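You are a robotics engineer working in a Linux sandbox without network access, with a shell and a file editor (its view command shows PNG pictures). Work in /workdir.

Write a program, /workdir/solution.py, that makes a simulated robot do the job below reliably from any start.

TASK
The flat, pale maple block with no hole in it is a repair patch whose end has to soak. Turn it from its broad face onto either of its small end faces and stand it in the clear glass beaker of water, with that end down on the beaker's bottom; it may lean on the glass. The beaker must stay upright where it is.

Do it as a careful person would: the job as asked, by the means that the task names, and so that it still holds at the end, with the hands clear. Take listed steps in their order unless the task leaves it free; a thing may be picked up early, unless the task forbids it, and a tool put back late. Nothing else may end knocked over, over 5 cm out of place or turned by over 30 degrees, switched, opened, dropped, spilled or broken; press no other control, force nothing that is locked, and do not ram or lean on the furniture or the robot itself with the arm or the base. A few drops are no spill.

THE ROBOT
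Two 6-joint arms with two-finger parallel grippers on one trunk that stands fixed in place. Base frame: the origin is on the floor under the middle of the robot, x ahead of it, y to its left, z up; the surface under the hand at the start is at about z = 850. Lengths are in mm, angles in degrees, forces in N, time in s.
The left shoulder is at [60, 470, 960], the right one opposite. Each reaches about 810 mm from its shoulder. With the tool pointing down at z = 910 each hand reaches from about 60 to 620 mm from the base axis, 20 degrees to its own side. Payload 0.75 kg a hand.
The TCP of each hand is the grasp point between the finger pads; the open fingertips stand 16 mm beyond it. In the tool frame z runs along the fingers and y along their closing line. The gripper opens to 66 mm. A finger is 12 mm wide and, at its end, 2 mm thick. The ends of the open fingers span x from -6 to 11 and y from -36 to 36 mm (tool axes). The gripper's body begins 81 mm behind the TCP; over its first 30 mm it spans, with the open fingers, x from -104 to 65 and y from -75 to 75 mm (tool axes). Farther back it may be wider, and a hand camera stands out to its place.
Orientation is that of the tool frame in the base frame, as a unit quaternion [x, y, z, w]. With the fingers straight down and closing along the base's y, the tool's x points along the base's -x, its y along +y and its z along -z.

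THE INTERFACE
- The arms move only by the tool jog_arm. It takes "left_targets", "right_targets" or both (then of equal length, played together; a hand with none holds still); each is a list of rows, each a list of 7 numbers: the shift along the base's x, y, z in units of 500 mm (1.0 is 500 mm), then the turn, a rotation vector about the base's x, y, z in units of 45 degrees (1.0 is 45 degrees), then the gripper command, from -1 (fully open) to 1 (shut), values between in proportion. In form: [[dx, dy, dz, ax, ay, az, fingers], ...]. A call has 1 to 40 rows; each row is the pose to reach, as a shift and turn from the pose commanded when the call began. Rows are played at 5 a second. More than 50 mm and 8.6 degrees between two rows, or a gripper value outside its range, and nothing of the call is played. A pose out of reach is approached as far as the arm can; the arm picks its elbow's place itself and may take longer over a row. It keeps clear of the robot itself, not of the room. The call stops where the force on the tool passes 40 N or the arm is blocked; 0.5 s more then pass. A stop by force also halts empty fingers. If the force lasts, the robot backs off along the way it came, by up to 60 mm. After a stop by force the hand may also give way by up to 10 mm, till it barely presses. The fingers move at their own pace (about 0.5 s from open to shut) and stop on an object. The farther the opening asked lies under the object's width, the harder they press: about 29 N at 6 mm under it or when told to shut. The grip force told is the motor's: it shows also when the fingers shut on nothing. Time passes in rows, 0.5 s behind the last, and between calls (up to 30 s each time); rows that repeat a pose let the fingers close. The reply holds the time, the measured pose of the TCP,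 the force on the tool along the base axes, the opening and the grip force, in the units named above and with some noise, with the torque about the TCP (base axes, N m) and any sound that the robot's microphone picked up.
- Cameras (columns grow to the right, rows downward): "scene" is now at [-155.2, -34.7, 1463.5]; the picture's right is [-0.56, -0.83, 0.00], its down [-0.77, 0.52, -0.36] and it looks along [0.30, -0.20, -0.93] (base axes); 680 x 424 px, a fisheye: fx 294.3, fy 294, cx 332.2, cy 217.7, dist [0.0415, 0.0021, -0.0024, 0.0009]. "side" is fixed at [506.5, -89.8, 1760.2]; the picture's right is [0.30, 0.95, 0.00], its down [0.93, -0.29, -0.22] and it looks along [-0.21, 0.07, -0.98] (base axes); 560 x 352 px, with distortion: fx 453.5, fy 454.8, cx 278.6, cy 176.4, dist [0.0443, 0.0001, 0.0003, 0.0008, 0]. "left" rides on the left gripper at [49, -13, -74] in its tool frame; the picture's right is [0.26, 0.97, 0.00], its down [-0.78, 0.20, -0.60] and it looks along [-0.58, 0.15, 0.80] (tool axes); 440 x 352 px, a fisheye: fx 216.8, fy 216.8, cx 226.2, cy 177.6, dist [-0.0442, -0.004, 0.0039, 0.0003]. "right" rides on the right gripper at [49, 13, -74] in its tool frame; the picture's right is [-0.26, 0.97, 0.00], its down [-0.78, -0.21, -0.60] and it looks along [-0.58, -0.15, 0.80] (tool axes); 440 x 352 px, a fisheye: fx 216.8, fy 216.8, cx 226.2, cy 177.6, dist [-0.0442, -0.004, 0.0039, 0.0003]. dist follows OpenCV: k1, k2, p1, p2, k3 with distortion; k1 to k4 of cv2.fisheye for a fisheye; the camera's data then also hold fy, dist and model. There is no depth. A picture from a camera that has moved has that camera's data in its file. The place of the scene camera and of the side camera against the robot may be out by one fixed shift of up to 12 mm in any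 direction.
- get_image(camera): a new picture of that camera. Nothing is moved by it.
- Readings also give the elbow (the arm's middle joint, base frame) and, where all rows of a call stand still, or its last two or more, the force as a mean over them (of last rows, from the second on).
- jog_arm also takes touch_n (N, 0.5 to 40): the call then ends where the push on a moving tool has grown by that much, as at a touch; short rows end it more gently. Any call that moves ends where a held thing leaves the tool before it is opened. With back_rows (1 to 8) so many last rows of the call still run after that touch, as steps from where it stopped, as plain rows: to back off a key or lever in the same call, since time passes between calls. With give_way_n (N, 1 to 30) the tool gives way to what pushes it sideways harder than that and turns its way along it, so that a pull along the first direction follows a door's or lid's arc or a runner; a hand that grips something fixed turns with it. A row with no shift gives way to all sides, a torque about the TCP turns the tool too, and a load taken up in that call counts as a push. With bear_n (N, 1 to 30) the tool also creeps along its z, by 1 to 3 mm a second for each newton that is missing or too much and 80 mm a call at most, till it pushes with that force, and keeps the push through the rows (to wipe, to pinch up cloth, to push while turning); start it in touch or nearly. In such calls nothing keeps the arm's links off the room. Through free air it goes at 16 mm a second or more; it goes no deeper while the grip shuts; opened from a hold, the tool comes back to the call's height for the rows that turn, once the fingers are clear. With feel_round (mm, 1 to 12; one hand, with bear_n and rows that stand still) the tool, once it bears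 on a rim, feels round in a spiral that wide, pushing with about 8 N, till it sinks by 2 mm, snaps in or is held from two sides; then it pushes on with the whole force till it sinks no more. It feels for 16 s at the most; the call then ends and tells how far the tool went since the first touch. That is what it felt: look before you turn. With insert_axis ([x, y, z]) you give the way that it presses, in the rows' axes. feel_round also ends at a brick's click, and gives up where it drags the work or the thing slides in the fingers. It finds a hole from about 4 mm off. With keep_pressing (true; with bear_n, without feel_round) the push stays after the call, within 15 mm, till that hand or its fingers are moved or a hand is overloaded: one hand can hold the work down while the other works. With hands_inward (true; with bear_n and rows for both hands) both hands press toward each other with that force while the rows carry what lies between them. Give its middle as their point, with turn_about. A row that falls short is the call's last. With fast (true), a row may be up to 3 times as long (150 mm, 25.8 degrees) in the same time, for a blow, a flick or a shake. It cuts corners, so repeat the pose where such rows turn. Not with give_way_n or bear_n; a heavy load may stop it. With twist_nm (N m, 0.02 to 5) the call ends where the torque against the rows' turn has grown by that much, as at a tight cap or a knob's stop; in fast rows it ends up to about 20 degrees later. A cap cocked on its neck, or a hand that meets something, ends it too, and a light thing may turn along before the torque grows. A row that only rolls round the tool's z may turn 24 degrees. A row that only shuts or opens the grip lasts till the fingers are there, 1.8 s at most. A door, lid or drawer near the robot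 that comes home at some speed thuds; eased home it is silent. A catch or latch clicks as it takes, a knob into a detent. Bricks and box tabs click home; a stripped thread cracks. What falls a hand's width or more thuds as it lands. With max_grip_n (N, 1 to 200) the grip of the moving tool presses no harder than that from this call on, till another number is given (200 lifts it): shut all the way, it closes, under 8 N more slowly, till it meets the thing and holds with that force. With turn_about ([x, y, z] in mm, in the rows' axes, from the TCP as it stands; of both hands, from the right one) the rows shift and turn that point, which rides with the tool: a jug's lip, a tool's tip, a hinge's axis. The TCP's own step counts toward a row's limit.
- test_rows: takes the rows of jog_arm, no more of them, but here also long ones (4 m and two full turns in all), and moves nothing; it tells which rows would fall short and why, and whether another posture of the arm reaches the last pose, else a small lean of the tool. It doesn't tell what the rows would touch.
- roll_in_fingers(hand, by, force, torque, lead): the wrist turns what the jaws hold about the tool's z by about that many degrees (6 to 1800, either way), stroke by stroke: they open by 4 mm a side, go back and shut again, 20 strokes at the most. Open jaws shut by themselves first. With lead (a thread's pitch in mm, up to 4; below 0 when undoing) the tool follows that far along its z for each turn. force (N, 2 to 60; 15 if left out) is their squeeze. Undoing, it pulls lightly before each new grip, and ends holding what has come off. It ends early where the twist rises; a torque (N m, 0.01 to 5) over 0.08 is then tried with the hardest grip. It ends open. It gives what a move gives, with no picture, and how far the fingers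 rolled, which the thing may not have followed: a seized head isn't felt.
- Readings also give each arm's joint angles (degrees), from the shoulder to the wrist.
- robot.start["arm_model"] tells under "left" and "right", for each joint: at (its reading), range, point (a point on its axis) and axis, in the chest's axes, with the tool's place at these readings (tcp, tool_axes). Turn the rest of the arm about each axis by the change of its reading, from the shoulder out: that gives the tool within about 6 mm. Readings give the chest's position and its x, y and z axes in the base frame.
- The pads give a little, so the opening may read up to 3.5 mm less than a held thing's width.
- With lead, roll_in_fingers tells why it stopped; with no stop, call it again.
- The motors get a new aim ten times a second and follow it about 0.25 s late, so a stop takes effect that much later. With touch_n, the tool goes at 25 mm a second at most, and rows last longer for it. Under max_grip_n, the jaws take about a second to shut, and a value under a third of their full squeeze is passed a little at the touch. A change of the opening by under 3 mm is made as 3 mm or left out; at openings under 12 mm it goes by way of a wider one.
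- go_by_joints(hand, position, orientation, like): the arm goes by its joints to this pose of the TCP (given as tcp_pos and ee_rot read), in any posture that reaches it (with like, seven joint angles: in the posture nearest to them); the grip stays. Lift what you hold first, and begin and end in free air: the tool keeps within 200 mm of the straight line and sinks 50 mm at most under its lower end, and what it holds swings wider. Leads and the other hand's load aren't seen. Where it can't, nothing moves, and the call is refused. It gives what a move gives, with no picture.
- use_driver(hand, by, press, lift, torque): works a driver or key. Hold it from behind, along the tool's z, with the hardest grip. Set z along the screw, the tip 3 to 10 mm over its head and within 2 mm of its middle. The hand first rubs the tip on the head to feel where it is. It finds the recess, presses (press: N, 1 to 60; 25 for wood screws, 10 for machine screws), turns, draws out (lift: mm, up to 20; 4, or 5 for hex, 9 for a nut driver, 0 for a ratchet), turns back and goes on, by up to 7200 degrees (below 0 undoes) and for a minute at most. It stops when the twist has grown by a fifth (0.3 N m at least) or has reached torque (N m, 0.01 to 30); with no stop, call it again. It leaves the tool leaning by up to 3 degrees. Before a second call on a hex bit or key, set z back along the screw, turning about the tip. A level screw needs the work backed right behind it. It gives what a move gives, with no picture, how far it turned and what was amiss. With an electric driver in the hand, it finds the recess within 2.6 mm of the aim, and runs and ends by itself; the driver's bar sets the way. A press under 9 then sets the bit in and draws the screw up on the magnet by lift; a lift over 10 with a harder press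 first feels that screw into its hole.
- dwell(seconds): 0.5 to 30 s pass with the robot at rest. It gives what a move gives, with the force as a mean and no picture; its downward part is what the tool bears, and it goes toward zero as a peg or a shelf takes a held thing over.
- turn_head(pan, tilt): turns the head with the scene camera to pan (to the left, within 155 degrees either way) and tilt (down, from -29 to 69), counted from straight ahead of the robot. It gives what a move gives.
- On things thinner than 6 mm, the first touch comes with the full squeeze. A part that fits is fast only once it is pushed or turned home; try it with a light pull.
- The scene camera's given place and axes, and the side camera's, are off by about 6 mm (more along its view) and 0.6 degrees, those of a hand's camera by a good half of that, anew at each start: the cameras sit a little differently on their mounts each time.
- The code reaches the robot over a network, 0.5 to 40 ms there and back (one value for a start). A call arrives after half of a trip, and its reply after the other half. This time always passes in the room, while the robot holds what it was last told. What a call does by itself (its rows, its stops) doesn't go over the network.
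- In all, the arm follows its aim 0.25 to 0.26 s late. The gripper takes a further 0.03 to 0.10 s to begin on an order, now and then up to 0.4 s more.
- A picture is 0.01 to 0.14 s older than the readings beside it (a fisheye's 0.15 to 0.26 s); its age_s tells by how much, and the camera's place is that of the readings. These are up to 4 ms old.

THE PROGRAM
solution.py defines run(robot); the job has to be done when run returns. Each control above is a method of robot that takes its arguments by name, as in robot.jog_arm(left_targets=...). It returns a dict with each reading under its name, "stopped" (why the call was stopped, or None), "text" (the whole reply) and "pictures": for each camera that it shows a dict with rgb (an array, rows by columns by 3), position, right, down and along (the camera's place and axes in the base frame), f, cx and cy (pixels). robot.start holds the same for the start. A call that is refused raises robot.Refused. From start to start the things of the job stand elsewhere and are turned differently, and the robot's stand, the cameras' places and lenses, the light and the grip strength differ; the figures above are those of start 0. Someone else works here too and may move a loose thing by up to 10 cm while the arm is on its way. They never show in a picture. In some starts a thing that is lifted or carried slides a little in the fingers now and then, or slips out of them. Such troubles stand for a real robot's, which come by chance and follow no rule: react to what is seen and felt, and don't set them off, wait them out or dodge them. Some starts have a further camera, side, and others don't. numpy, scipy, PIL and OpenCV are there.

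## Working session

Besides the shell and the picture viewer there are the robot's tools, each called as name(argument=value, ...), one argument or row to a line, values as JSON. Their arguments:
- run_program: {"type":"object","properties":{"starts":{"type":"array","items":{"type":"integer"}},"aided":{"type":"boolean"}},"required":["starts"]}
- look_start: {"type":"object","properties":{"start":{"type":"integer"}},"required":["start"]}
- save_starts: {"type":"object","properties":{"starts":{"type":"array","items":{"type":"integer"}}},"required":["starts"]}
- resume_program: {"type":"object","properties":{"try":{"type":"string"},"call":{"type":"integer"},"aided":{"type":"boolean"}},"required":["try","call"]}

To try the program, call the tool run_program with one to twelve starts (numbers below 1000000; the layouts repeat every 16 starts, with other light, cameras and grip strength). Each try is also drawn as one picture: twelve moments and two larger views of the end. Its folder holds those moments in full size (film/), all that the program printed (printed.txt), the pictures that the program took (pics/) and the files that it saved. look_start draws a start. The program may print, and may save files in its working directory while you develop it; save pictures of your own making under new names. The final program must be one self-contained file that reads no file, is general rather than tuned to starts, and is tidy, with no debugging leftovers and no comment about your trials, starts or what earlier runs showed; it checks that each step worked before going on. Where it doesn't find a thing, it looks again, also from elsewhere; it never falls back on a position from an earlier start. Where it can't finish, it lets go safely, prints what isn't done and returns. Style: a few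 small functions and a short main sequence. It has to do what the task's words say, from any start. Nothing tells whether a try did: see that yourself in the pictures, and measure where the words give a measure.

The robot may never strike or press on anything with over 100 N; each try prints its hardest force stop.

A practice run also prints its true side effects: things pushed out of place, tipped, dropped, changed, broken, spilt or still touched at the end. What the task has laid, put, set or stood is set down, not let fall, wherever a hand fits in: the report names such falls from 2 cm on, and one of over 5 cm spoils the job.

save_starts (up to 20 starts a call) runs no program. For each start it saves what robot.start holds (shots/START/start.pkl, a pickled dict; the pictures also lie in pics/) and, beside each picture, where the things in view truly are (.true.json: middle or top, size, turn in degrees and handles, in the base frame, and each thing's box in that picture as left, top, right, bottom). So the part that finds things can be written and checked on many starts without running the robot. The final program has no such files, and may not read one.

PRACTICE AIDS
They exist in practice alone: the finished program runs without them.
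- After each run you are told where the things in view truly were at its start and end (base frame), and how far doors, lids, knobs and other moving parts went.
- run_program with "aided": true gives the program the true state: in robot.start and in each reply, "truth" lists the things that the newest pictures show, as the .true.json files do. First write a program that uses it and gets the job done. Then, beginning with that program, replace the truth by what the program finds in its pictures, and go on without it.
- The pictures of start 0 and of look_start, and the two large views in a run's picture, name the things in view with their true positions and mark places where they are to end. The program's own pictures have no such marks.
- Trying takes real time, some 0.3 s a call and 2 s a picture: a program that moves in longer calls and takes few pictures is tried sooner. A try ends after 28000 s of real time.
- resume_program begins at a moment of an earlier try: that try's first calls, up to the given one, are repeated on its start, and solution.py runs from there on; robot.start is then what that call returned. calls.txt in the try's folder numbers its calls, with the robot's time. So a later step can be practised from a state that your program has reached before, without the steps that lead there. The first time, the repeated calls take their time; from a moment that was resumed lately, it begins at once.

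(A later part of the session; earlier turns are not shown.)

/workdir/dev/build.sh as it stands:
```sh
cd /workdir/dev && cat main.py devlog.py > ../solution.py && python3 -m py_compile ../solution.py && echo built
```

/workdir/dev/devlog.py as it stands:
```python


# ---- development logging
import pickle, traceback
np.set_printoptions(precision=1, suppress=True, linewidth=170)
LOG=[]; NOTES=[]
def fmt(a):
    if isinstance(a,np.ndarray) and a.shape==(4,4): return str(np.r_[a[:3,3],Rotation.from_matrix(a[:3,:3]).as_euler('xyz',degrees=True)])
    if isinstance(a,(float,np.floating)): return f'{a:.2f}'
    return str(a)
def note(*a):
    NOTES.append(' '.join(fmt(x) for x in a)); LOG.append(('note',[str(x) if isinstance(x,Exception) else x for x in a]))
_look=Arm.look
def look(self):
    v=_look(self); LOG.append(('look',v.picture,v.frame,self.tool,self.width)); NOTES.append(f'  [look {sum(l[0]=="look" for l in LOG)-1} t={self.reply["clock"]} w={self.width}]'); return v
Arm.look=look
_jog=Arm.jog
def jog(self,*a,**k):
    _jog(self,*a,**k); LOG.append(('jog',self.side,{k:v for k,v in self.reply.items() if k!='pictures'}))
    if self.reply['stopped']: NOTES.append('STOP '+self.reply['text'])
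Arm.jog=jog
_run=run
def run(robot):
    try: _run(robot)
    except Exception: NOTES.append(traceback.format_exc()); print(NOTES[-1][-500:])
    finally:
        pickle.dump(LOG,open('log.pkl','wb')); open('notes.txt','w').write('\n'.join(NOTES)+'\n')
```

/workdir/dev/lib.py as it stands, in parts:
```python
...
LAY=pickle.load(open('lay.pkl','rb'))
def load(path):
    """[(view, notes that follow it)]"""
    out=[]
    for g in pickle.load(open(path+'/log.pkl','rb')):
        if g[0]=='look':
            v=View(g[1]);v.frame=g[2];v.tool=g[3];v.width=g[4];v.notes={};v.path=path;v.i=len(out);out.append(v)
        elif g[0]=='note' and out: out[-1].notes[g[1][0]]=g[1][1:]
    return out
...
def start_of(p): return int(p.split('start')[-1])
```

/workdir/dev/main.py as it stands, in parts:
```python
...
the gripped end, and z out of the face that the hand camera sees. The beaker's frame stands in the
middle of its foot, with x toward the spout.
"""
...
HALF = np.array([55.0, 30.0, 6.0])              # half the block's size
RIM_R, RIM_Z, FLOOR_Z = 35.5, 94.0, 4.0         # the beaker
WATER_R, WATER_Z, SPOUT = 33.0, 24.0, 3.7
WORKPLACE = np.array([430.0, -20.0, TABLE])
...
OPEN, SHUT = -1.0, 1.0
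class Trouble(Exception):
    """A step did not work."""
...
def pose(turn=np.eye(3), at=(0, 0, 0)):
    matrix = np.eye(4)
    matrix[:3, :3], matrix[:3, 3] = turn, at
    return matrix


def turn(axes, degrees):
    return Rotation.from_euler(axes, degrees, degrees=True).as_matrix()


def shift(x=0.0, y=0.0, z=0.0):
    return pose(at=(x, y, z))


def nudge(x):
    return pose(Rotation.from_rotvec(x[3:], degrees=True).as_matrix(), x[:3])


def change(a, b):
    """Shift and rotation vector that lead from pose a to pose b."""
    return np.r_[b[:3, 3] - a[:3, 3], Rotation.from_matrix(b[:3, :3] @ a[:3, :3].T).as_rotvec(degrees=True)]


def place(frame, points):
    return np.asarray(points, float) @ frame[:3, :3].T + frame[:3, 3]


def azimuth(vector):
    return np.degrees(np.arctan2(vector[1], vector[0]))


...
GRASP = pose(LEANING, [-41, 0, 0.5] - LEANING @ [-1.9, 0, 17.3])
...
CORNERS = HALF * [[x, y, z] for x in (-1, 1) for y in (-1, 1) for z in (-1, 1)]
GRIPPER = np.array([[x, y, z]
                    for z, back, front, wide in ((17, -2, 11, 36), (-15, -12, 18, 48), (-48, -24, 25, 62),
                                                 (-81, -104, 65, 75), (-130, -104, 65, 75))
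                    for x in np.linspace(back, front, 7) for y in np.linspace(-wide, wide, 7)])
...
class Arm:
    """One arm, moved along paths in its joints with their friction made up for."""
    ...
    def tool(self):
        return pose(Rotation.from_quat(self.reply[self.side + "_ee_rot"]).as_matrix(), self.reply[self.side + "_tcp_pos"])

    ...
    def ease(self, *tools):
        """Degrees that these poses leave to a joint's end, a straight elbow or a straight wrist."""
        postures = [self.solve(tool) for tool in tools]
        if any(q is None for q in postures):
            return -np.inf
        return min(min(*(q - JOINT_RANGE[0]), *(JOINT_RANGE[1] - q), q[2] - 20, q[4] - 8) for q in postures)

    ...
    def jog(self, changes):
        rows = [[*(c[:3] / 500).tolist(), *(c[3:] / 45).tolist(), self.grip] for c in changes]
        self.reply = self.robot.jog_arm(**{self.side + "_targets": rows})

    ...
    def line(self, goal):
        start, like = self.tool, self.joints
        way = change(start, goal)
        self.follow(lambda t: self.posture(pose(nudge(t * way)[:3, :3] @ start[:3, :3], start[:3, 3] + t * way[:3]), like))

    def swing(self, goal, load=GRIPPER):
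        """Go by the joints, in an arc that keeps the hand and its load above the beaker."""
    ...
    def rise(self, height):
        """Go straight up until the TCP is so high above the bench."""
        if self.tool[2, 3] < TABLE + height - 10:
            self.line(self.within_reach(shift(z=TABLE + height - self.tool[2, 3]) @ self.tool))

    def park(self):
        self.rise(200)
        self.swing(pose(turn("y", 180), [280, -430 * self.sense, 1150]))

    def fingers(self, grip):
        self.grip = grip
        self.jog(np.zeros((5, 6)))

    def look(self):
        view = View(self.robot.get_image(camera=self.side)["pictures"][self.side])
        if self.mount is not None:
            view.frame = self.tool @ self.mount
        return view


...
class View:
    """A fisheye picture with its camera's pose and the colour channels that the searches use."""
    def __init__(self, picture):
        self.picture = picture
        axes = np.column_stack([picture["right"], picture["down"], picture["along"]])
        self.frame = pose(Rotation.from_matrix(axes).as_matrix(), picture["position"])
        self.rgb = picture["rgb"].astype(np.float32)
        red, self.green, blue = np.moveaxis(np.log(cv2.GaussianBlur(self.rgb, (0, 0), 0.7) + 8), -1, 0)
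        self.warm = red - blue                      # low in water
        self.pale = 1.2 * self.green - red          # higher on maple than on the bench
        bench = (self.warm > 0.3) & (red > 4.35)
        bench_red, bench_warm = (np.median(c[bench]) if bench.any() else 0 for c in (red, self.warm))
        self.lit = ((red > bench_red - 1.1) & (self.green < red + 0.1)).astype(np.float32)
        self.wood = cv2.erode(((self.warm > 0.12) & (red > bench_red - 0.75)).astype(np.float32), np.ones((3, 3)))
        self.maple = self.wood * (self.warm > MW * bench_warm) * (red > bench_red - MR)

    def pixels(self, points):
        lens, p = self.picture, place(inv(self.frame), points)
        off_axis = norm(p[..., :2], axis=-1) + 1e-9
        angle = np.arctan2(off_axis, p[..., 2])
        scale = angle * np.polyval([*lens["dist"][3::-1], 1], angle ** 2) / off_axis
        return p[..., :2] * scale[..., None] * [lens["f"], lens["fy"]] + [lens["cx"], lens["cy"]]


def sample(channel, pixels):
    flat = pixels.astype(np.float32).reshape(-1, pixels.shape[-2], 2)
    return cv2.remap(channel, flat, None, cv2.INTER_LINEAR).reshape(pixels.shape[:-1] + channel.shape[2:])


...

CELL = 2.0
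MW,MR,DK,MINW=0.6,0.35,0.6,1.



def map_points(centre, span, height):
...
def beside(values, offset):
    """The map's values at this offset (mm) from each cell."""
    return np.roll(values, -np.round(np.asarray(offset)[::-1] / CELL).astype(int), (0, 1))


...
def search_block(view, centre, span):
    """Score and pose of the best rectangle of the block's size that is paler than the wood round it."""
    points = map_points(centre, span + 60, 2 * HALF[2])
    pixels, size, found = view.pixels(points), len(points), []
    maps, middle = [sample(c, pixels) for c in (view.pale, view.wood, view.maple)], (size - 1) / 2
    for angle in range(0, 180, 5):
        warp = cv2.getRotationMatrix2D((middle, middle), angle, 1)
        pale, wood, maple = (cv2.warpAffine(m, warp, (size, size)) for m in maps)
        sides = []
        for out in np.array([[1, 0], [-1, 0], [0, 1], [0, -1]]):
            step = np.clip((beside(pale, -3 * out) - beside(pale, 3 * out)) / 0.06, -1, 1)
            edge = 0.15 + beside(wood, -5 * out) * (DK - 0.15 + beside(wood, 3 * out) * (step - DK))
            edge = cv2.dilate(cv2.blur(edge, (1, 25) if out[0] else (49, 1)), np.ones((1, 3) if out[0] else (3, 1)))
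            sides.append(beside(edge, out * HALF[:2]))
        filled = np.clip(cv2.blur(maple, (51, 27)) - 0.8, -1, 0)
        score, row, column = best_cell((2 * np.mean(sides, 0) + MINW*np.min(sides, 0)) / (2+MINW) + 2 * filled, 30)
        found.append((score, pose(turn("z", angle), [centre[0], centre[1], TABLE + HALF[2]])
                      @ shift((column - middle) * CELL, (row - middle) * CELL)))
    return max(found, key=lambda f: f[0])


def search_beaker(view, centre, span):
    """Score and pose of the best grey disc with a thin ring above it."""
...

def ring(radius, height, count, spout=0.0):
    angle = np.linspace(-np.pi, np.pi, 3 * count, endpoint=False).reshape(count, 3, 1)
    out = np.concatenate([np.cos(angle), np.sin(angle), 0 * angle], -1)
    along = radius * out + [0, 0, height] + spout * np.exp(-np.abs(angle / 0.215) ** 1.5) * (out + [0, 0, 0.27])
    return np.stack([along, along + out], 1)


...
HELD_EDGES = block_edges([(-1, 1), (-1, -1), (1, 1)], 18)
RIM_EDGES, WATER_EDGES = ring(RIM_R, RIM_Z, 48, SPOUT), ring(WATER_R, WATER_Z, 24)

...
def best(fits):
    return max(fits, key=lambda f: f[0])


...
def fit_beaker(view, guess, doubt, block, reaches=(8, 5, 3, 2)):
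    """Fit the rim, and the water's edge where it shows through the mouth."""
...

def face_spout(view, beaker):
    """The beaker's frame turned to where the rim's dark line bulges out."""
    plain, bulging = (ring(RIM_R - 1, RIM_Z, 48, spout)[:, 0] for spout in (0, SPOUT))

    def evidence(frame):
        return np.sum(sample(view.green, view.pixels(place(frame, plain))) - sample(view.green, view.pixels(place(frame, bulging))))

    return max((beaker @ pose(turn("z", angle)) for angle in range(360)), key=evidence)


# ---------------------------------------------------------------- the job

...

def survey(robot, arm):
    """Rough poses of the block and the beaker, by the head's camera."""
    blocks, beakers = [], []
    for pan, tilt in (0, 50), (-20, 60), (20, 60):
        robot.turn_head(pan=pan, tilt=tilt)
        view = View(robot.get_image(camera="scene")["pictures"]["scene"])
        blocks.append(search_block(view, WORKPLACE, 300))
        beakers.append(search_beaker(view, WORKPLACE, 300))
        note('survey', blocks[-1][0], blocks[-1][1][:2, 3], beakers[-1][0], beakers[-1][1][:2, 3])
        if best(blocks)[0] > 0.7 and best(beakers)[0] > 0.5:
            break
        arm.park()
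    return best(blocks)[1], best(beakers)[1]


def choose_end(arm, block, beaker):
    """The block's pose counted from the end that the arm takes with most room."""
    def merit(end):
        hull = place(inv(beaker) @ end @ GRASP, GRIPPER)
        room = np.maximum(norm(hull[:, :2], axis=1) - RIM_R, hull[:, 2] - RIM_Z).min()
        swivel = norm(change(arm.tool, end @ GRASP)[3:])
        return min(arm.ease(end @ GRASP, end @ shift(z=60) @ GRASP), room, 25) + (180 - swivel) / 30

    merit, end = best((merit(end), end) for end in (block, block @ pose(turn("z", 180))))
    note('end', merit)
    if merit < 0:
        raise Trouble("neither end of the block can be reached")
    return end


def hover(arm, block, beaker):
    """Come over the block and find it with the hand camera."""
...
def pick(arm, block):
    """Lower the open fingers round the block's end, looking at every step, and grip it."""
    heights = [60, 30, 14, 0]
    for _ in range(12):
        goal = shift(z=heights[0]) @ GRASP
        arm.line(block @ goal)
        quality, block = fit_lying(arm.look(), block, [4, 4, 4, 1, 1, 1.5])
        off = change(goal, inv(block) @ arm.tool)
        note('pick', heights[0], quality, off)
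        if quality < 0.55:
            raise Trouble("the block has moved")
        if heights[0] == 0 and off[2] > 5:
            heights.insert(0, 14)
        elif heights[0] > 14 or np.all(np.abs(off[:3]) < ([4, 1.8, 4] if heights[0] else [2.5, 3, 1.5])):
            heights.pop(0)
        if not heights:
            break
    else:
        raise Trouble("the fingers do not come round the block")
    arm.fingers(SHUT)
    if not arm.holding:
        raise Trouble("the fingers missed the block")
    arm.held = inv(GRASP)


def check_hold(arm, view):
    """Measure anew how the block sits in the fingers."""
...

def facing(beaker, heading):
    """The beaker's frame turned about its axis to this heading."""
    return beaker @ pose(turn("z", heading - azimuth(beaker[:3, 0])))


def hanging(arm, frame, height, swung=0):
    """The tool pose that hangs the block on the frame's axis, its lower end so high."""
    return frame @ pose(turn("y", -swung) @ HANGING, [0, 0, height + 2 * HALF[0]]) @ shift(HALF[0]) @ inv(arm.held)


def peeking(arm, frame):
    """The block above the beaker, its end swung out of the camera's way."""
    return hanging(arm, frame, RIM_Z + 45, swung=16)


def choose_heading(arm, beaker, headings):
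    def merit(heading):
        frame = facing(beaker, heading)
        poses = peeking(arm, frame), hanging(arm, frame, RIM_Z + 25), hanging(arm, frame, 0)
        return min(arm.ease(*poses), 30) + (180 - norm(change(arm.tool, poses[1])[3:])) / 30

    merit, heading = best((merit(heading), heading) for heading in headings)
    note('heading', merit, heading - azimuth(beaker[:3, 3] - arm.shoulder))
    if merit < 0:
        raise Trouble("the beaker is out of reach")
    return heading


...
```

View /workdir/v/a.png

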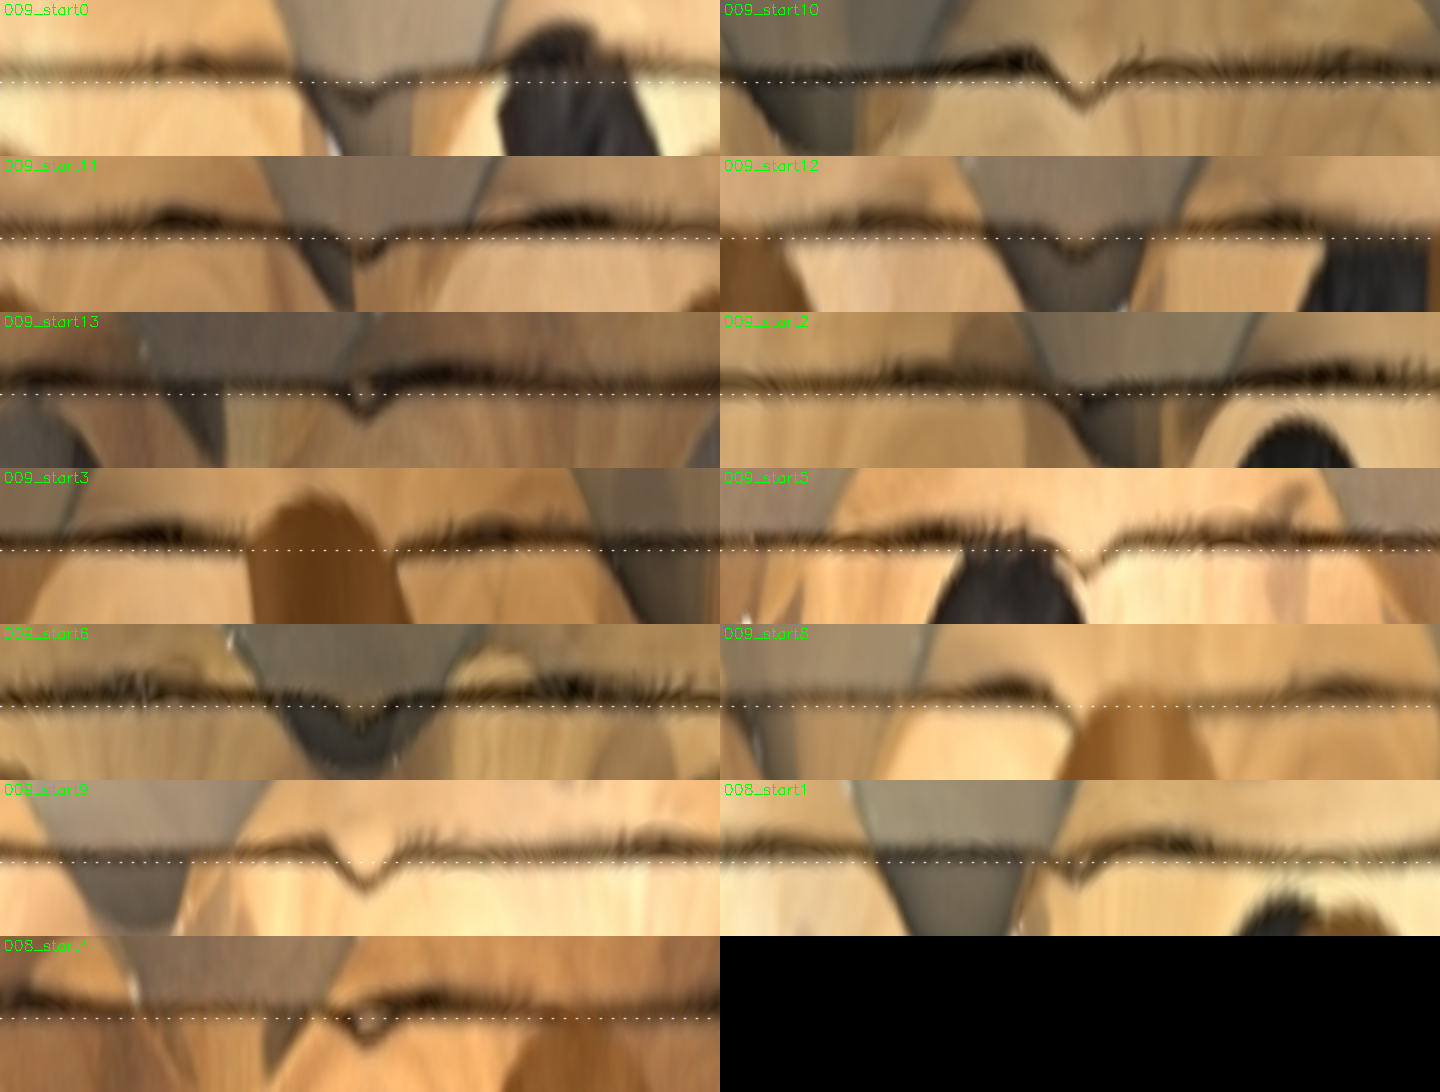

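```bash
cd /workdir/dev; cat > t26.py <<'E'
exec(open('lib.py').read())
V=[v for p in sorted(glob.glob('../runs/009_*'))+['../runs/008_start1','../runs/008_start4'] for v in load(p) if 'peek' in v.notes]
D=[]
for v in V:
    B=v.tool@inv(GRASP)@nudge(v.notes['held'][1])
    score,K=search_beaker(v,v.notes['peek'][2][:3,3],140)
    K=fit_beaker(v,K,[10,10,15,3,3,.1],B)[1]
    D.append((v,facing(K,LAY[start_of(v.path)%16][3]+180),B))
def spout(view,beaker,R0,gap,wide,cap,sub):
    def ridge(sp):
        angle=np.linspace(-wide,wide,15)
        out=np.stack([np.cos(angle),np.sin(angle),0*angle],-1)
        along=R0*out+[0,0,RIM_Z]+sp*np.exp(-np.abs(angle[:,None]/0.215)**1.5)*(out+[0,0,.27])
        P=np.stack([along-gap*out,along,along+gap*out])
        A=np.stack([P@turn('z',a).T for a in range(360)])
        g=sample(view.green,view.pixels(place(beaker,A)))
        return np.clip(np.minimum(g[:,0],g[:,2])-g[:,1],-cap,cap).mean(1)
    return ridge(SPOUT)-sub*ridge(0)
for R0 in 34,34.5,35:
  for gap in 1.5,2.2:
    for wide in .15,.25:
      for cap in .1,.3:
        for sub in 0,.5:
          out=[];m=[]
          for v,K,B in D:
            e=spout(v,K,R0,gap,wide,cap,sub);a=(e.argmax()+180)%360-180
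            out.append(int(a));m.append((e[np.r_[-5:6]].max()-e[20:340].max())/cap)
          print(R0,gap,wide,cap,sub,out,np.round(np.sort(m)[2:5],2).tolist())
E
python3 t26.py
```

```text
34 1.5 0.15 0.1 0 [8, 0, 0, -8, 2, -3, -46, 3, 7, -163, 2, -4, 3] [0.18000000715255737, 0.20999999344348907, 0.28999999165534973]
34 1.5 0.15 0.1 0.5 [8, 0, 0, -8, 2, -3, 11, 3, 7, -163, 2, -4, 2] [0.03999999910593033, 0.12999999523162842, 0.20999999344348907]
34 1.5 0.15 0.3 0 [6, 1, 3, -7, 2, -3, -46, 2, 8, -163, 0, -91, 3] [-0.019999999552965164, -0.019999999552965164, 0.12999999523162842]
34 1.5 0.15 0.3 0.5 [6, 1, 4, -7, -83, -3, 12, 3, 8, -164, 0, -91, 2] [-0.05999999865889549, -0.009999999776482582, -0.0]
34 1.5 0.25 0.1 0 [8, 0, 0, -32, 2, -3, 11, 3, 8, -163, 2, -6, 3] [-0.09000000357627869, -0.03999999910593033, -0.009999999776482582]
34 1.5 0.25 0.1 0.5 [8, 1, 0, -32, 2, -3, 11, 3, 8, -163, 2, -15, 112] [-0.3400000035762787, -0.03999999910593033, -0.029999999329447746]
34 1.5 0.25 0.3 0 [-17, 1, 2, -32, 1, -2, 11, 3, -26, -162, 2, -89, 2] [-0.12999999523162842, -0.11999999731779099, -0.10000000149011612]
34 1.5 0.25 0.3 0.5 [6, 1, 2, -31, -83, -2, 11, 2, -25, -163, 2, -88, 111] [-0.14000000059604645, -0.11999999731779099, -0.10999999940395355]
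34 2.2 0.15 0.1 0 [1, 0, -2, -2, 1, 9, 12, 5, 11, -165, 1, -4, 2] [0.029999999329447746, 0.07000000029802322, 0.25999999046325684]
34 2.2 0.15 0.1 0.5 [1, 0, -2, -2, 1, 9, 12, 5, 11, -165, 1, -4, 113] [-0.20000000298023224, 0.029999999329447746, 0.18000000715255737]
34 2.2 0.15 0.3 0 [4, -1, 5, -7, 1, -2, 12, 3, 10, -164, 2, -91, 2] [-0.07000000029802322, -0.03999999910593033, 0.1899999976158142]
34 2.2 0.15 0.3 0.5 [4, -1, 5, -7, -83, -2, 12, 3, 10, -164, 2, -3, 1] [-0.10999999940395355, -0.029999999329447746, 0.0]
34 2.2 0.25 0.1 0 [11, 0, -2, -2, 1, 0, 132, 5, -26, -165, 1, -4, 2] [-0.20999999344348907, 0.019999999552965164, 0.09000000357627869]
34 2.2 0.25 0.1 0.5 [11, 1, -2, -2, -83, 0, 12, 3, 11, -165, 3, -4, 110] [-0.3100000023841858, -0.09000000357627869, -0.07000000029802322]
34 2.2 0.25 0.3 0 [-19, 0, 0, -32, 1, -1, 133, 3, -26, -163, 2, -90, 2] [-0.30000001192092896, -0.12999999523162842, -0.11999999731779099]
34 2.2 0.25 0.3 0.5 [5, 0, 0, -2, -83, 0, 11, 3, -26, -163, 2, -90, 110] [-0.1599999964237213, -0.15000000596046448, -0.05999999865889549]
34.5 1.5 0.15 0.1 0 [1, 1, 0, -2, 5, -2, -30, 1, 6, 46, 1, -91, 4] [-0.05000000074505806, 0.009999999776482582, 0.1599999964237213]
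34.5 1.5 0.15 0.1 0.5 [1, 1, 0, -2, 50, -2, 10, 1, 6, 46, 1, 29, 113] [-0.25999999046325684, -0.03999999910593033, -0.029999999329447746]
34.5 1.5 0.15 0.3 0 [1, 2, -1, -3, -78, -2, -30, 3, 6, 46, 2, -30, 3] [-0.12999999523162842, -0.019999999552965164, 0.03999999910593033]
34.5 1.5 0.15 0.3 0.5 [1, 1, -1, -3, 50, -2, 10, -31, 6, 14, 2, 36, 112] [-0.15000000596046448, -0.10999999940395355, -0.07999999821186066]
34.5 1.5 0.25 0.1 0 [1, -154, -1, -2, 6, -2, -43, 1, 6, 46, 2, -18, 112] [-0.20000000298023224, -0.07999999821186066, -0.009999999776482582]
34.5 1.5 0.25 0.1 0.5 [1, -154, -1, -2, 7, -1, 8, 1, 6, 45, 2, -17, 110] [-0.14000000059604645, -0.14000000059604645, -0.12999999523162842]
34.5 1.5 0.25 0.3 0 [1, -153, -1, -2, -81, -1, 8, 1, 5, -160, 2, -19, 112] [-0.09000000357627869, -0.07999999821186066, -0.07999999821186066]
34.5 1.5 0.25 0.3 0.5 [1, -152, -1, -2, 49, 0, 8, 1, 2, 3, 2, -19, 110] [-0.23999999463558197, -0.07000000029802322, 0.009999999776482582]
34.5 2.2 0.15 0.1 0 [0, 0, 0, -2, 3, -2, -46, 3, 8, -163, 0, -89, 3] [-0.07999999821186066, 0.09000000357627869, 0.33000001311302185]
34.5 2.2 0.15 0.1 0.5 [0, 0, 0, -2, 3, -2, 11, 3, 8, 44, 0, -1, 111] [-0.05000000074505806, 0.019999999552965164, 0.20000000298023224]
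34.5 2.2 0.15 0.3 0 [1, 1, 2, -4, 2, -1, -46, 4, 8, -162, 1, -90, 3] [-0.029999999329447746, -0.029999999329447746, 0.09000000357627869]
34.5 2.2 0.15 0.3 0.5 [1, 1, 2, -4, 2, -1, 11, 4, 8, 14, 1, -90, 111] [-0.05000000074505806, 0.03999999910593033, 0.07999999821186066]
34.5 2.2 0.25 0.1 0 [0, 1, 0, -2, 4, -1, -44, 3, -26, -163, 1, -15, 112] [-0.28999999165534973, -0.10000000149011612, -0.07000000029802322]
34.5 2.2 0.25 0.1 0.5 [0, 1, -4, -2, 4, -1, 11, 3, 0, 45, 2, -15, 111] [-0.20000000298023224, -0.20000000298023224, 0.15000000596046448]
34.5 2.2 0.25 0.3 0 [1, 1, 1, -2, -81, 0, 9, 3, -24, -161, 1, -88, 111] [-0.12999999523162842, -0.07000000029802322, -0.05000000074505806]
34.5 2.2 0.25 0.3 0.5 [1, 1, -2, -2, -81, 0, 9, 3, 1, 3, 2, -17, 110] [-0.14000000059604645, 0.009999999776482582, 0.03999999910593033]
35 1.5 0.15 0.1 0 [1, -153, -2, -1, -165, 0, -28, -51, 0, 43, 2, 31, -43] [-0.4000000059604645, -0.33000001311302185, -0.17000000178813934]
35 1.5 0.15 0.1 0.5 [1, 140, -2, -1, -165, 0, 9, -48, 0, 44, 2, 31, -166] [-0.3799999952316284, -0.3199999928474426, -0.23000000417232513]
35 1.5 0.15 0.3 0 [0, -153, -2, -2, -165, -1, -28, -48, 0, 43, 3, -88, -43] [-0.4399999976158142, -0.4000000059604645, -0.3400000035762787]
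35 1.5 0.15 0.3 0.5 [0, -38, -2, -2, -164, 0, 88, -31, 0, 13, 2, 41, -162] [-0.6499999761581421, -0.4399999976158142, -0.41999998688697815]
35 1.5 0.25 0.1 0 [0, -152, -2, -2, 9, 0, -42, -2, 0, 43, 2, -18, -46] [-0.11999999731779099, -0.10999999940395355, -0.05999999865889549]
35 1.5 0.25 0.1 0.5 [0, -4, -2, -1, 10, 0, 6, -2, 0, 5, 2, 32, 9] [-0.25, 0.019999999552965164, 0.03999999910593033]
35 1.5 0.25 0.3 0 [1, -152, -2, -2, -76, 0, -42, -32, 1, 43, 3, -82, 116] [-0.3199999928474426, -0.28999999165534973, -0.17000000178813934]
35 1.5 0.25 0.3 0.5 [0, -38, -2, -2, -164, 0, 6, -31, 0, 5, 4, 41, 114] [-0.3700000047683716, -0.25999999046325684, -0.14000000059604645]
35 2.2 0.15 0.1 0 [0, -153, -2, 0, 5, -1, -28, -51, -1, 45, 1, -89, -43] [-0.3799999952316284, -0.25, -0.05999999865889549]
35 2.2 0.15 0.1 0.5 [0, 3, -2, 0, -155, -1, 9, -49, -1, 45, 1, 27, 6] [-0.4099999964237213, -0.2800000011920929, 0.019999999552965164]
35 2.2 0.15 0.3 0 [1, -153, 0, -3, -79, -1, -28, -48, -1, 45, 2, -89, 112] [-0.25999999046325684, -0.23999999463558197, -0.2199999988079071]
35 2.2 0.15 0.3 0.5 [1, 2, 0, -2, -153, -1, 9, -48, -1, 13, 2, 31, 112] [-0.47999998927116394, -0.27000001072883606, 0.05999999865889549]
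35 2.2 0.25 0.1 0 [2, -153, -1, 0, 7, -1, -42, 0, 0, 45, 2, -19, 112] [-0.18000000715255737, -0.18000000715255737, -0.07000000029802322]
35 2.2 0.25 0.1 0.5 [1, -153, -1, -1, -155, -1, 7, -51, 0, 43, 2, 30, 112] [-0.14000000059604645, -0.05000000074505806, -0.05000000074505806]
35 2.2 0.25 0.3 0 [1, -152, 0, -2, -77, 0, -42, -38, 1, -158, 2, -19, 112] [-0.23999999463558197, -0.1599999964237213, -0.11999999731779099]
35 2.2 0.25 0.3 0.5 [1, -151, -1, -2, 50, 0, 5, -38, 0, 5, 2, 38, 110] [-0.3799999952316284, -0.20999999344348907, -0.15000000596046448]
```

```bash
cd /workdir/runs; ls 009_start2; for d in 009_*; do echo $d $(grep insert $d/notes.txt | tail -1); done; tail -12 009_start2/calls.txt | cut -c1-200; cat 009_start2/printed.txt
```

```text
calls.txt
film
film.png
log.pkl
notes.txt
pics
printed.txt
solution.py
009_start0 insert 3.00 0.49 [ 1.2 -1.8 11.9] [ 1.1 -0.4] [-0.4 -1. ] [527.5 -20.6 939.5] [4.2, -0.6, 2.7]
009_start10 insert 3.00 0.69 [ 1.8 -0.4 12.9] [ 0.6 -0.2] [-0.2 -0.7] [415.1 15.5 940.3] [-8.8, -6.6, 1.3]
009_start11 insert 3.00 0.62 [ 3.5 0.2 10. ] [1. 0.1] [ 0.3 -2.5] [391.9 51.7 945.9] [-0.8, 0.7, 1.8]
009_start12 insert 3.00 0.49 [-1.7 -1.2 6.9] [-0. -0.4] [-0.4 -0.1] [503.7 123.2 941.1] [-7.8, -16.4, 0.7]
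009_start13 insert 3.00 0.51 [-1.5 1.2 2.8] [-0.8 0.3] [-3.6 1.3] [356.8 11.1 932.6] [4.0, 2.8, 0.2]
009_start2 insert 3.00 0.47 [-0.5 -0.8 5.6] [0.3 0.1] [ 2. -2.8] [424. 93.9 946.4] [-4.3, -3.9, 0.9]
009_start3 insert 3.00 0.77 [-0. -0.2 22.2] [ 1.2 -0.8] [-0.8 0.7] [448.1 161.7 940.9] [-17.1, -17.5, -1.5]
009_start5 insert 3.00 0.76 [ 3. -1.4 7. ] [3.2 0.1] [-0.8 1. ] [446. 112.7 939.9] [-0.4, -0.8, -0.1]
009_start6 insert 3.00 0.60 [ 0.7 0.3 10.5] [0.7 0. ] [-0.4 -8.3] [349.5 10.6 945.9] [1.2, 3.0, 3.8]
009_start7
009_start8 insert 3.00 0.68 [ 1.7 -0.3 13.1] [ 0.7 -0.5] [-3.3 0.8] [416.4 129.4 935.7] [-3.3, -4.6, 0.2]
009_start9 insert 3.00 0.72 [ 0.6 0.1 10.8] [ 0.7 -0.1] [-1.4 -1.5] [430.2 47.6 941.7] [-3.5, -10.1, 1.1]
43 73.4 s jog_arm
44 73.4 s get_image
45 75.6 s jog_arm
46 75.7 s get_image
47 77.9 s jog_arm
48 77.9 s get_image
49 80.2 s jog_arm
50 80.2 s get_image
51 82.0 s jog_arm
52 82.1 s get_image
53 84.4 s jog_arm
54 84.5 s get_image
```

```bash
cd /workdir; for s in 10 8 0 6; do tail -5 runs/009_start$s/calls.txt | head -1; done; cat > solution.py <<'E'
import numpy as np
def run(robot):
    def show(t,r): print(t,r['right_tcp_pos'],r['right_force'],r['right_width'],r['stopped'])
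    show('start',robot.start)
    n=0
    for i in range(9):
        r=robot.jog_arm(right_targets=[[0,0,-k*5/3/500,0,0,0,1] for k in (1,2,3,3,3)]);n+=5;show(n,r)
        if r['stopped']: break
    r=robot.jog_arm(right_targets=[[0,0,k*n/6/500,0,0,0,1] for k in (1,2,3,4,5,6,6,6)]);show('back',r)
    r=robot.jog_arm(right_targets=[[0,0,0,0,0,0,-1]]*4);show('open',r)
    r=robot.jog_arm(right_targets=[[0,0,k*10/500,0,0,0,-1] for k in (1,2,3,4,5,6,6,6)]);show('up',r)
E
```

```text
54 92.0 s get_image
39 59.6 s get_image
53 84.8 s get_image
35 58.8 s get_image
```

resume_program(
  try="009_start8",
  call=39,
)

```text
start 8: the program ran to its end; ended at 79 s after 12 calls; force stops 0; side effects: none; picture: runs/013_start8/film.png
truly, at the start (base frame, mm): maple repair patch middle [386.0, -119.0, 856.0], turned 28.0 degrees; lab beaker middle [423.0, 125.0, 897.0], turned -125.0 degrees
truly, at the end (base frame, mm): maple repair patch middle [426.0, 123.0, 909.0], turned 83.0 degrees; lab beaker middle [427.0, 126.0, 897.0], turned -124.0 degrees; amplifier fuse middle [840.0, 160.0, 859.0], turned -20.0 degrees
start [414.2, 115.6, 958.2] [-3.0, -4.1, 0.2] 59.2 None
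5 [414.8, 115.8, 959.0] [-4.0, -3.7, 3.7] 59.2 None
10 [415.7, 116.2, 958.6] [4.6, 4.1, 6.2] 59.2 None
15 [415.8, 116.2, 958.3] [2.8, 2.3, 7.7] 59.2 None
20 [415.8, 116.2, 958.0] [4.3, 3.6, 8.5] 59.2 None
25 [416.2, 116.8, 957.0] [-0.3, 0.7, 10.6] 59.2 None
30 [416.3, 117.3, 953.9] [-0.5, -1.3, 10.9] 59.2 None
35 [416.5, 117.5, 951.4] [0.9, 0.1, 10.5] 59.2 None
40 [416.6, 118.0, 949.4] [1.0, 1.0, 12.4] 59.2 None
45 [417.3, 118.1, 949.4] [0.8, 2.1, 13.6] 59.4 None
back [417.0, 114.3, 947.9] [0.0, -0.9, -2.9] 59.2 None
open [416.9, 114.0, 947.4] [4.8, 4.1, -2.9] 65.9 None
up [417.9, 115.1, 990.5] [-1.4, -0.5, -7.9] 65.9 None
```

resume_program(
  try="009_start6",
  call=35,
)

```text
start 6: the program ran to its end; ended at 78 s after 12 calls; force stops 0; side effects: none; picture: runs/014_start6/film.png
truly, at the start (base frame, mm): maple repair patch middle [530.0, -62.0, 856.0], turned 30.0 degrees; lab beaker middle [349.0, -8.0, 897.0], turned 21.0 degrees
truly, at the end (base frame, mm): maple repair patch middle [353.0, 3.0, 909.0], turned 19.0 degrees; lab beaker middle [353.0, 3.0, 897.0], turned 20.0 degrees
start [335.1, 3.6, 966.0] [0.5, 4.2, 3.5] 59.0 None
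5 [334.9, 3.5, 965.6] [2.0, 1.6, 6.4] 59.0 None
10 [334.6, 3.9, 965.1] [1.2, 1.4, 8.7] 59.0 None
15 [335.0, 4.1, 963.9] [0.7, 0.3, 10.0] 59.0 None
20 [335.6, 4.6, 961.5] [-0.2, 0.3, 12.1] 59.0 None
25 [335.9, 4.8, 959.4] [1.5, 1.4, 13.2] 59.0 None
30 [336.5, 5.5, 957.9] [0.6, 0.3, 15.6] 59.0 None
35 [336.8, 6.0, 957.6] [1.9, 0.0, 18.9] 59.0 None
40 [337.4, 6.3, 957.3] [-1.0, -8.0, 20.9] 59.0 None
45 [338.3, 6.8, 956.8] [-1.0, -6.5, 23.4] 59.0 None
back [333.6, 4.1, 957.5] [0.7, 2.1, -2.8] 59.0 None
open [333.2, 3.0, 955.7] [0.1, 0.3, -2.9] 66.1 None
up [333.4, 3.4, 1005.4] [-0.4, -0.9, -8.6] 66.1 None
```

```bash
cd /workdir/dev; sh build.sh; cat > t27.py <<'E'
exec(open('lib.py').read())
WITH=RIM_EDGES.copy();PLAIN=ring(RIM_R,RIM_Z,48,0)
for p in sorted(glob.glob('../runs/009_*')):
    out=[]
    for v in load(p):
        if 'insert' in v.notes and 'held' in v.notes and abs(v.notes['insert'][0]-101)<1:
            B=v.tool@inv(GRASP)@nudge(v.notes['held'][1])
            n=v.notes['insert'];z=np.r_[n[4]/57.3,1];z/=norm(z)
            R=Rotation.from_rotvec(np.cross([0,0,1],z)).as_matrix()
            K=pose(R,n[5]-94*z);K=facing(K,LAY[start_of(p)%16][3]+180)
            RIM_EDGES=WITH;q1,K1=fit_beaker(v,K,[4,4,4,.7,.7,4],B)
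            RIM_EDGES=PLAIN;q2,K2=fit_beaker(v,K,[4,4,4,.7,.7,.1],B)
            d=inv(B)[:3,:3]@(place(K2,[0,0,94])-place(K1,[0,0,94]))
            out.append(np.r_[q1*10,q2*10,d])
    if out: print(p,np.mean(out,0),np.abs(out).max(0)[2:],len(out))
E
python3 t27.py
```

```text
built
../runs/009_start0 [ 6.4  5.9  1.5 -0.1 -0.2] [1.6 0.1 0.4] 2
../runs/009_start10 [ 7.4  7.4 -0.1  0.   0. ] [0.2 0.  0. ] 5
../runs/009_start11 [ 7.3  6.8  0.6 -0.  -0. ] [1.4 0.2 0.2] 6
../runs/009_start12 [ 6.3  6.3  1.7 -0.1 -0.4] [1.7 0.2 0.6] 3
../runs/009_start13 [ 6.8  5.8 -2.4  0.5  0.4] [2.4 0.5 0.4] 1
../runs/009_start2 [ 7.3  6.8  0.2 -0.   0.1] [0.4 0.1 0.2] 4
../runs/009_start3 [ 7.2  7.1 -0.   0.   0. ] [0.1 0.  0. ] 4
../runs/009_start5 [ 8.6  8.6  0.   0.  -0. ] [0. 0. 0.] 5
../runs/009_start6 [ 6.5  6.5  1.7 -0.1 -0.5] [1.7 0.1 0.5] 2
../runs/009_start8 [7.7 7.7 0.  0.  0. ] [0.1 0.  0. ] 3
../runs/009_start9 [ 7.7  7.7 -0.3  0.   0. ] [0.5 0.1 0. ] 3
```

```bash
cd /workdir/dev; cp main.py main_v1.py; python3 - <<'E'
import re
s=open('main.py').read()
s=s.replace("WATER_R, WATER_Z, SPOUT = 33.0, 24.0, 3.7","WATER_R, WATER_Z = 33.0, 24.0")
s=s.replace("middle of its foot, with x toward the spout.","middle of its foot.")
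s=s.replace("""def ring(radius, height, count, spout=0.0):""","def ring(radius, height, count):")
s=s.replace("""    along = radius * out + [0, 0, height] + spout * np.exp(-np.abs(angle / 0.215) ** 1.5) * (out + [0, 0, 0.27])
    return np.stack([along, along + out], 1)""","""    return np.stack([radius * out, (radius + 1) * out], 1) + [0, 0, height]""")
s=s.replace("ring(RIM_R, RIM_Z, 48, SPOUT)","ring(RIM_R, RIM_Z, 48)")
a=s.index("def face_spout");b=s.index("# ---------------------------------------------------------------- the job")
s=s[:a]+s[b:]
s=s.replace("""CELL = 2.0
MW,MR,DK,MINW=0.6,0.35,0.6,1.


""","CELL = 2.0\n\n")
s=s.replace("(self.warm > MW * bench_warm) * (red > bench_red - MR)","(self.warm > 0.6 * bench_warm) * (red > bench_red - 0.35)")
s=s.replace("(DK - 0.15 + beside(wood, 3 * out) * (step - DK))","(0.45 + beside(wood, 3 * out) * (step - 0.6))")
s=s.replace("(2 * np.mean(sides, 0) + MINW*np.min(sides, 0)) / (2+MINW)","(2 * np.mean(sides, 0) + np.min(sides, 0)) / 3")
s=s.replace("""    def fingers(self, grip):""",'''    def press(self, depth):
        """Aim so far below the hand's place, which its soft joints turn into a light push, and ease off."""
        before = self.joints
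        self.jog(np.outer(np.interp(range(24), [0, 12, 16, 22], [0, depth, depth, 0]), [0, 0, -1, 0, 0, 0]))
        self.strain += before - self.joints

    def fingers(self, grip):''')
a=s.index("def survey(");b=s.index("def choose_end")
s=s[:a]+'''def survey(robot, arm, search, sure):
    """Rough pose of a thing by the head's camera, with more looks and the arm aside if it is in doubt."""
    found = []
    for pan, tilt in (0, 50), (-20, 60), (20, 60):
        robot.turn_head(pan=pan, tilt=tilt)
        found.append(search(View(robot.get_image(camera="scene")["pictures"]["scene"]), WORKPLACE, 300))
        note('survey', found[-1][0], found[-1][1][:2, 3])
        if found[-1][0] > sure:
            break
        arm.park()
    return best(found)[1]


'''+s[b:]
a=s.index("def choose_heading")
s=s[:a]+'''def face_arm(arm, beaker):
    """The beaker's frame turned to the heading from which the arm serves it with most ease."""
    def merit(frame):
        poses = peeking(arm, frame), hanging(arm, frame, RIM_Z + 25), hanging(arm, frame, 0)
        return min(arm.ease(*poses), 30) + (180 - norm(change(arm.tool, poses[1])[3:])) / 30

    straight = azimuth(beaker[:3, 3] - arm.shoulder) - azimuth(beaker[:3, 0])
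    frames = [beaker @ pose(turn("z", straight + angle)) for angle in range(-50, 51, 5)]
    merit, frame = best((merit(frame), frame) for frame in frames)
    note('heading', merit, azimuth(frame[:3, 0]) - azimuth(beaker[:3, 3] - arm.shoulder))
    if merit < 0:
        raise Trouble("the beaker is out of reach")
    return frame


def carry(arm, beaker):
    """Turn the block upright and bring it over the beaker; gives the beaker's pose as seen from there."""
    arm.rise(170)
    for _ in range(3):
        beaker = face_arm(arm, beaker)
        arm.swing(peeking(arm, beaker), np.r_[GRIPPER, place(arm.held, CORNERS)])
        view = arm.look()
        check_hold(arm, view)
        score, found = search_beaker(view, beaker[:3, 3], 140)
        quality, found = fit_beaker(view, found @ pose(beaker[:3, :3]), [10, 10, 15, 3, 3, 0.1], arm.block)
        note('peek', score, quality, found)
        if quality < 0.4:
            raise Trouble("the beaker is not where it was seen")
        moved, beaker = norm((found - beaker)[:2, 3]), found
        if moved < 50:
            return beaker
    raise Trouble("the beaker does not stand still")


def measure(arm, view, beaker):
    """The beaker's pose, and the place of the block's lower end in its frame."""
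    quality, beaker = fit_beaker(view, beaker, [4, 4, 4, 0.7, 0.7, 0.1], arm.block)
    block = inv(beaker) @ arm.block
    note('insert', quality, place(block, [HALF[0], 0, 0]), block[:2, 0] * 57.3, beaker[:2, 2] * 57.3,
         place(beaker, [0, 0, 94]), arm.reply[arm.side + '_force'])
    if quality < 0.3:
        raise Trouble("the beaker has moved")
    return beaker, place(block, [HALF[0], 0, 0])


def step_to(arm, beaker, height):
    """Move the block's end to a height on the beaker's axis, and measure where it has got to."""
    note('step', height)
    arm.line(hanging(arm, beaker, height))
    view = arm.look()
    check_hold(arm, view)
    return measure(arm, view, beaker)


def enter(arm, beaker):
    """Line the block's end up with the mouth and put it in."""
    beaker, _ = step_to(arm, beaker, RIM_Z + 25)
    for _ in range(14):
        beaker, (ahead, aside, height) = step_to(arm, beaker, RIM_Z + 7)
        if abs(aside) < 1.2 and abs(ahead) < 3:
            beaker, (ahead, aside, height) = step_to(arm, beaker, RIM_Z - 12)
            if height < RIM_Z - 5:
                return beaker
            beaker, _ = step_to(arm, beaker, RIM_Z + 15)
    raise Trouble("the block does not go into the beaker")


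def lower(arm, beaker):
    """Let the block down and seat it on the beaker's bottom, where it fits snugly."""
    for height in 55, 25, FLOOR_Z + 1:
        beaker, _ = step_to(arm, beaker, height)
    for depth in 35, 50, 65:
        arm.press(depth)
        view = arm.look()
        check_hold(arm, view)
        beaker, (_, _, height) = measure(arm, view, beaker)
        if height < FLOOR_Z + 4:
            return beaker
    note('trouble', 'short of the bottom')
    return beaker


def run(robot):
    arm, other = Arm(robot, "right"), Arm(robot, "left")
    other.park()
    for attempt in range(5):
        try:
            if attempt:
                arm.fingers(SHUT if arm.holding else OPEN)
                arm.look()
                arm.park()
            beaker = survey(robot, arm, search_beaker, 0.5)
            if not arm.holding:
                pick(arm, hover(arm, survey(robot, arm, search_block, 0.7), beaker))
            beaker = lower(arm, enter(arm, carry(arm, beaker)))
            arm.fingers(OPEN)
            arm.look()
            arm.line(shift(z=45) @ arm.tool)
            arm.look()
            return
        except Trouble as trouble:
            note('trouble', trouble)
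            print(trouble, arm.reply['clock'], arm.tool[:3, 3])
'''
s=s.replace('''def facing(beaker, heading):
    """The beaker's frame turned about its axis to this heading."""
    return beaker @ pose(turn("z", heading - azimuth(beaker[:3, 0])))


''','')
s=s.replace('''    arm.held = inv(GRASP)
''','''    arm.held = inv(GRASP)
    arm.line(shift(z=25) @ arm.tool)
    check_hold(arm, arm.look())
''')
open('main.py','w').write(s)
E
grep -n "found @ pose" main.py; sh build.sh; cd ..; python3 -c "import solution"
```

```text
578:        quality, found = fit_beaker(view, found @ pose(beaker[:3, :3]), [10, 10, 15, 3, 3, 0.1], arm.block)
built
```

run_program(
  starts=[14,15,16,17,18,19,20,21,22,23,24,28],
)

```text
start 14: the program ran to its end; ended at 65 s after 41 calls; force stops 0; side effects: none; picture: runs/015_start14/film.png
truly, at the start (base frame, mm): maple repair patch middle [370.0, -193.0, 856.0], turned 166.0 degrees; lab beaker middle [382.0, 64.0, 897.0], turned 19.0 degrees
truly, at the end (base frame, mm): maple repair patch middle [387.0, 65.0, 909.0], turned -72.0 degrees; lab beaker middle [385.0, 66.0, 897.0], turned 23.0 degrees; amplifier fuse middle [790.0, 110.0, 859.0], turned -20.0 degrees; single coil pickup middle [815.0, 54.0, 863.0], turned -82.0 degrees

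start 15: the program ran to its end; ended at 85 s after 47 calls; force stops 0; side effects: none; picture: runs/015_start15/film.png
truly, at the start (base frame, mm): maple repair patch middle [266.0, -105.0, 856.0], turned -105.0 degrees; lab beaker middle [372.0, 132.0, 897.0], turned -122.0 degrees
truly, at the end (base frame, mm): maple repair patch middle [373.0, 128.0, 909.0], turned -167.0 degrees; lab beaker middle [374.0, 129.0, 897.0], turned -122.0 degrees

start 16: the program ran to its end; ended at 112 s after 67 calls; force stops 0; side effects: none; picture: runs/015_start16/film.png
truly, at the start (base frame, mm): maple repair patch middle [368.0, -114.0, 856.0], turned -30.0 degrees; lab beaker middle [530.0, -28.0, 897.0], turned 76.0 degrees
truly, at the end (base frame, mm): maple repair patch middle [529.0, -24.0, 909.0], turned 77.0 degrees; lab beaker middle [529.0, -24.0, 897.0], turned 79.0 degrees; amplifier fuse middle [890.0, 110.0, 859.0], turned -20.0 degrees; single coil pickup middle [915.0, 54.0, 863.0], turned -82.0 degrees
the block has moved 14.7 [325.7 -89.9 897.1]

start 17: the program ran to its end; ended at 120 s after 75 calls; force stops 0; side effects: none; picture: runs/015_start17/film.png
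truly, at the start (base frame, mm): maple repair patch middle [395.0, -110.0, 856.0], turned 84.0 degrees; lab beaker middle [376.0, 80.0, 897.0], turned 74.0 degrees
truly, at the end (base frame, mm): maple repair patch middle [376.0, 87.0, 909.0], turned 67.0 degrees; lab beaker middle [374.0, 85.0, 897.0], turned 64.0 degrees

start 18: the program ran to its end; ended at 128 s after 73 calls; force stops 0; side effects: none; picture: runs/015_start18/film.png
truly, at the start (base frame, mm): maple repair patch middle [323.0, -94.0, 856.0], turned 178.0 degrees; lab beaker middle [425.0, 91.0, 897.0], turned 70.0 degrees
truly, at the end (base frame, mm): maple repair patch middle [424.0, 94.0, 909.0], turned -81.0 degrees; lab beaker middle [423.0, 94.0, 897.0], turned 72.0 degrees; single coil pickup middle [815.0, 54.0, 863.0], turned -82.0 degrees
the block has moved 30.8 [265.7 -90.6 930.5]

start 19: the program ran to its end; ended at 109 s after 69 calls; force stops 0; side effects: none; picture: runs/015_start19/film.png
truly, at the start (base frame, mm): maple repair patch middle [414.0, -118.0, 856.0], turned -42.0 degrees; lab beaker middle [446.0, 165.0, 897.0], turned -77.0 degrees
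truly, at the end (base frame, mm): maple repair patch middle [445.0, 165.0, 909.0], turned 86.0 degrees; lab beaker middle [445.0, 168.0, 897.0], turned -76.0 degrees; single coil pickup middle [865.0, 104.0, 863.0], turned -82.0 degrees

start 20: the program ran to its end; ended at 69 s after 43 calls; force stops 0; side effects: none; picture: runs/015_start20/film.png
truly, at the start (base frame, mm): maple repair patch middle [433.0, -62.0, 856.0], turned -157.0 degrees; lab beaker middle [308.0, 73.0, 897.0], turned 177.0 degrees
truly, at the end (base frame, mm): maple repair patch middle [305.0, 72.0, 909.0], turned 75.0 degrees; lab beaker middle [306.0, 72.0, 897.0], turned 179.0 degrees

start 21: the program ran to its end; ended at 86 s after 55 calls; force stops 0; side effects: none; picture: runs/015_start21/film.png
truly, at the start (base frame, mm): maple repair patch middle [384.0, -139.0, 856.0], turned 120.0 degrees; lab beaker middle [450.0, 106.0, 897.0], turned -141.0 degrees
truly, at the end (base frame, mm): maple repair patch middle [452.0, 111.0, 909.0], turned 48.0 degrees; lab beaker middle [453.0, 109.0, 897.0], turned -138.0 degrees; amplifier fuse middle [840.0, 160.0, 859.0], turned -20.0 degrees; single coil pickup middle [865.0, 104.0, 863.0], turned -82.0 degrees

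start 22: the program ran to its end; ended at 70 s after 43 calls; force stops 0; side effects: none; picture: runs/015_start22/film.png
truly, at the start (base frame, mm): maple repair patch middle [530.0, -62.0, 856.0], turned 30.0 degrees; lab beaker middle [349.0, -8.0, 897.0], turned 21.0 degrees
truly, at the end (base frame, mm): maple repair patch middle [340.0, -10.0, 909.0], turned -67.0 degrees; lab beaker middle [339.0, -11.0, 897.0], turned 29.0 degrees

start 23: the program ran to its end; ended at 71 s after 41 calls; force stops 0; side effects: none; picture: runs/015_start23/film.png
truly, at the start (base frame, mm): maple repair patch middle [511.0, -171.0, 856.0], turned -135.0 degrees; lab beaker middle [328.0, 22.0, 897.0], turned 136.0 degrees
truly, at the end (base frame, mm): maple repair patch middle [328.0, 22.0, 909.0], turned -20.0 degrees; lab beaker middle [329.0, 20.0, 897.0], turned 137.0 degrees

start 24: the program ran to its end; ended at 107 s after 71 calls; force stops 0; side effects: none; picture: runs/015_start24/film.png
truly, at the start (base frame, mm): maple repair patch middle [386.0, -119.0, 856.0], turned 28.0 degrees; lab beaker middle [423.0, 125.0, 897.0], turned -125.0 degrees
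truly, at the end (base frame, mm): maple repair patch middle [426.0, 122.0, 910.0], turned 67.0 degrees; lab beaker middle [427.0, 125.0, 897.0], turned -125.0 degrees

start 28: the program ran to its end; ended at 92 s after 55 calls; force stops 0; side effects: none; picture: runs/015_start28/film.png
truly, at the start (base frame, mm): maple repair patch middle [353.0, -69.0, 856.0], turned 174.0 degrees; lab beaker middle [493.0, 127.0, 897.0], turned 28.0 degrees
truly, at the end (base frame, mm): maple repair patch middle [493.0, 128.0, 909.0], turned -150.0 degrees; lab beaker middle [491.0, 127.0, 897.0], turned 28.0 degrees; amplifier fuse middle [890.0, 210.0, 859.0], turned -20.0 degrees
the block has moved 13.7 [307.  -78.6 925.2]
```

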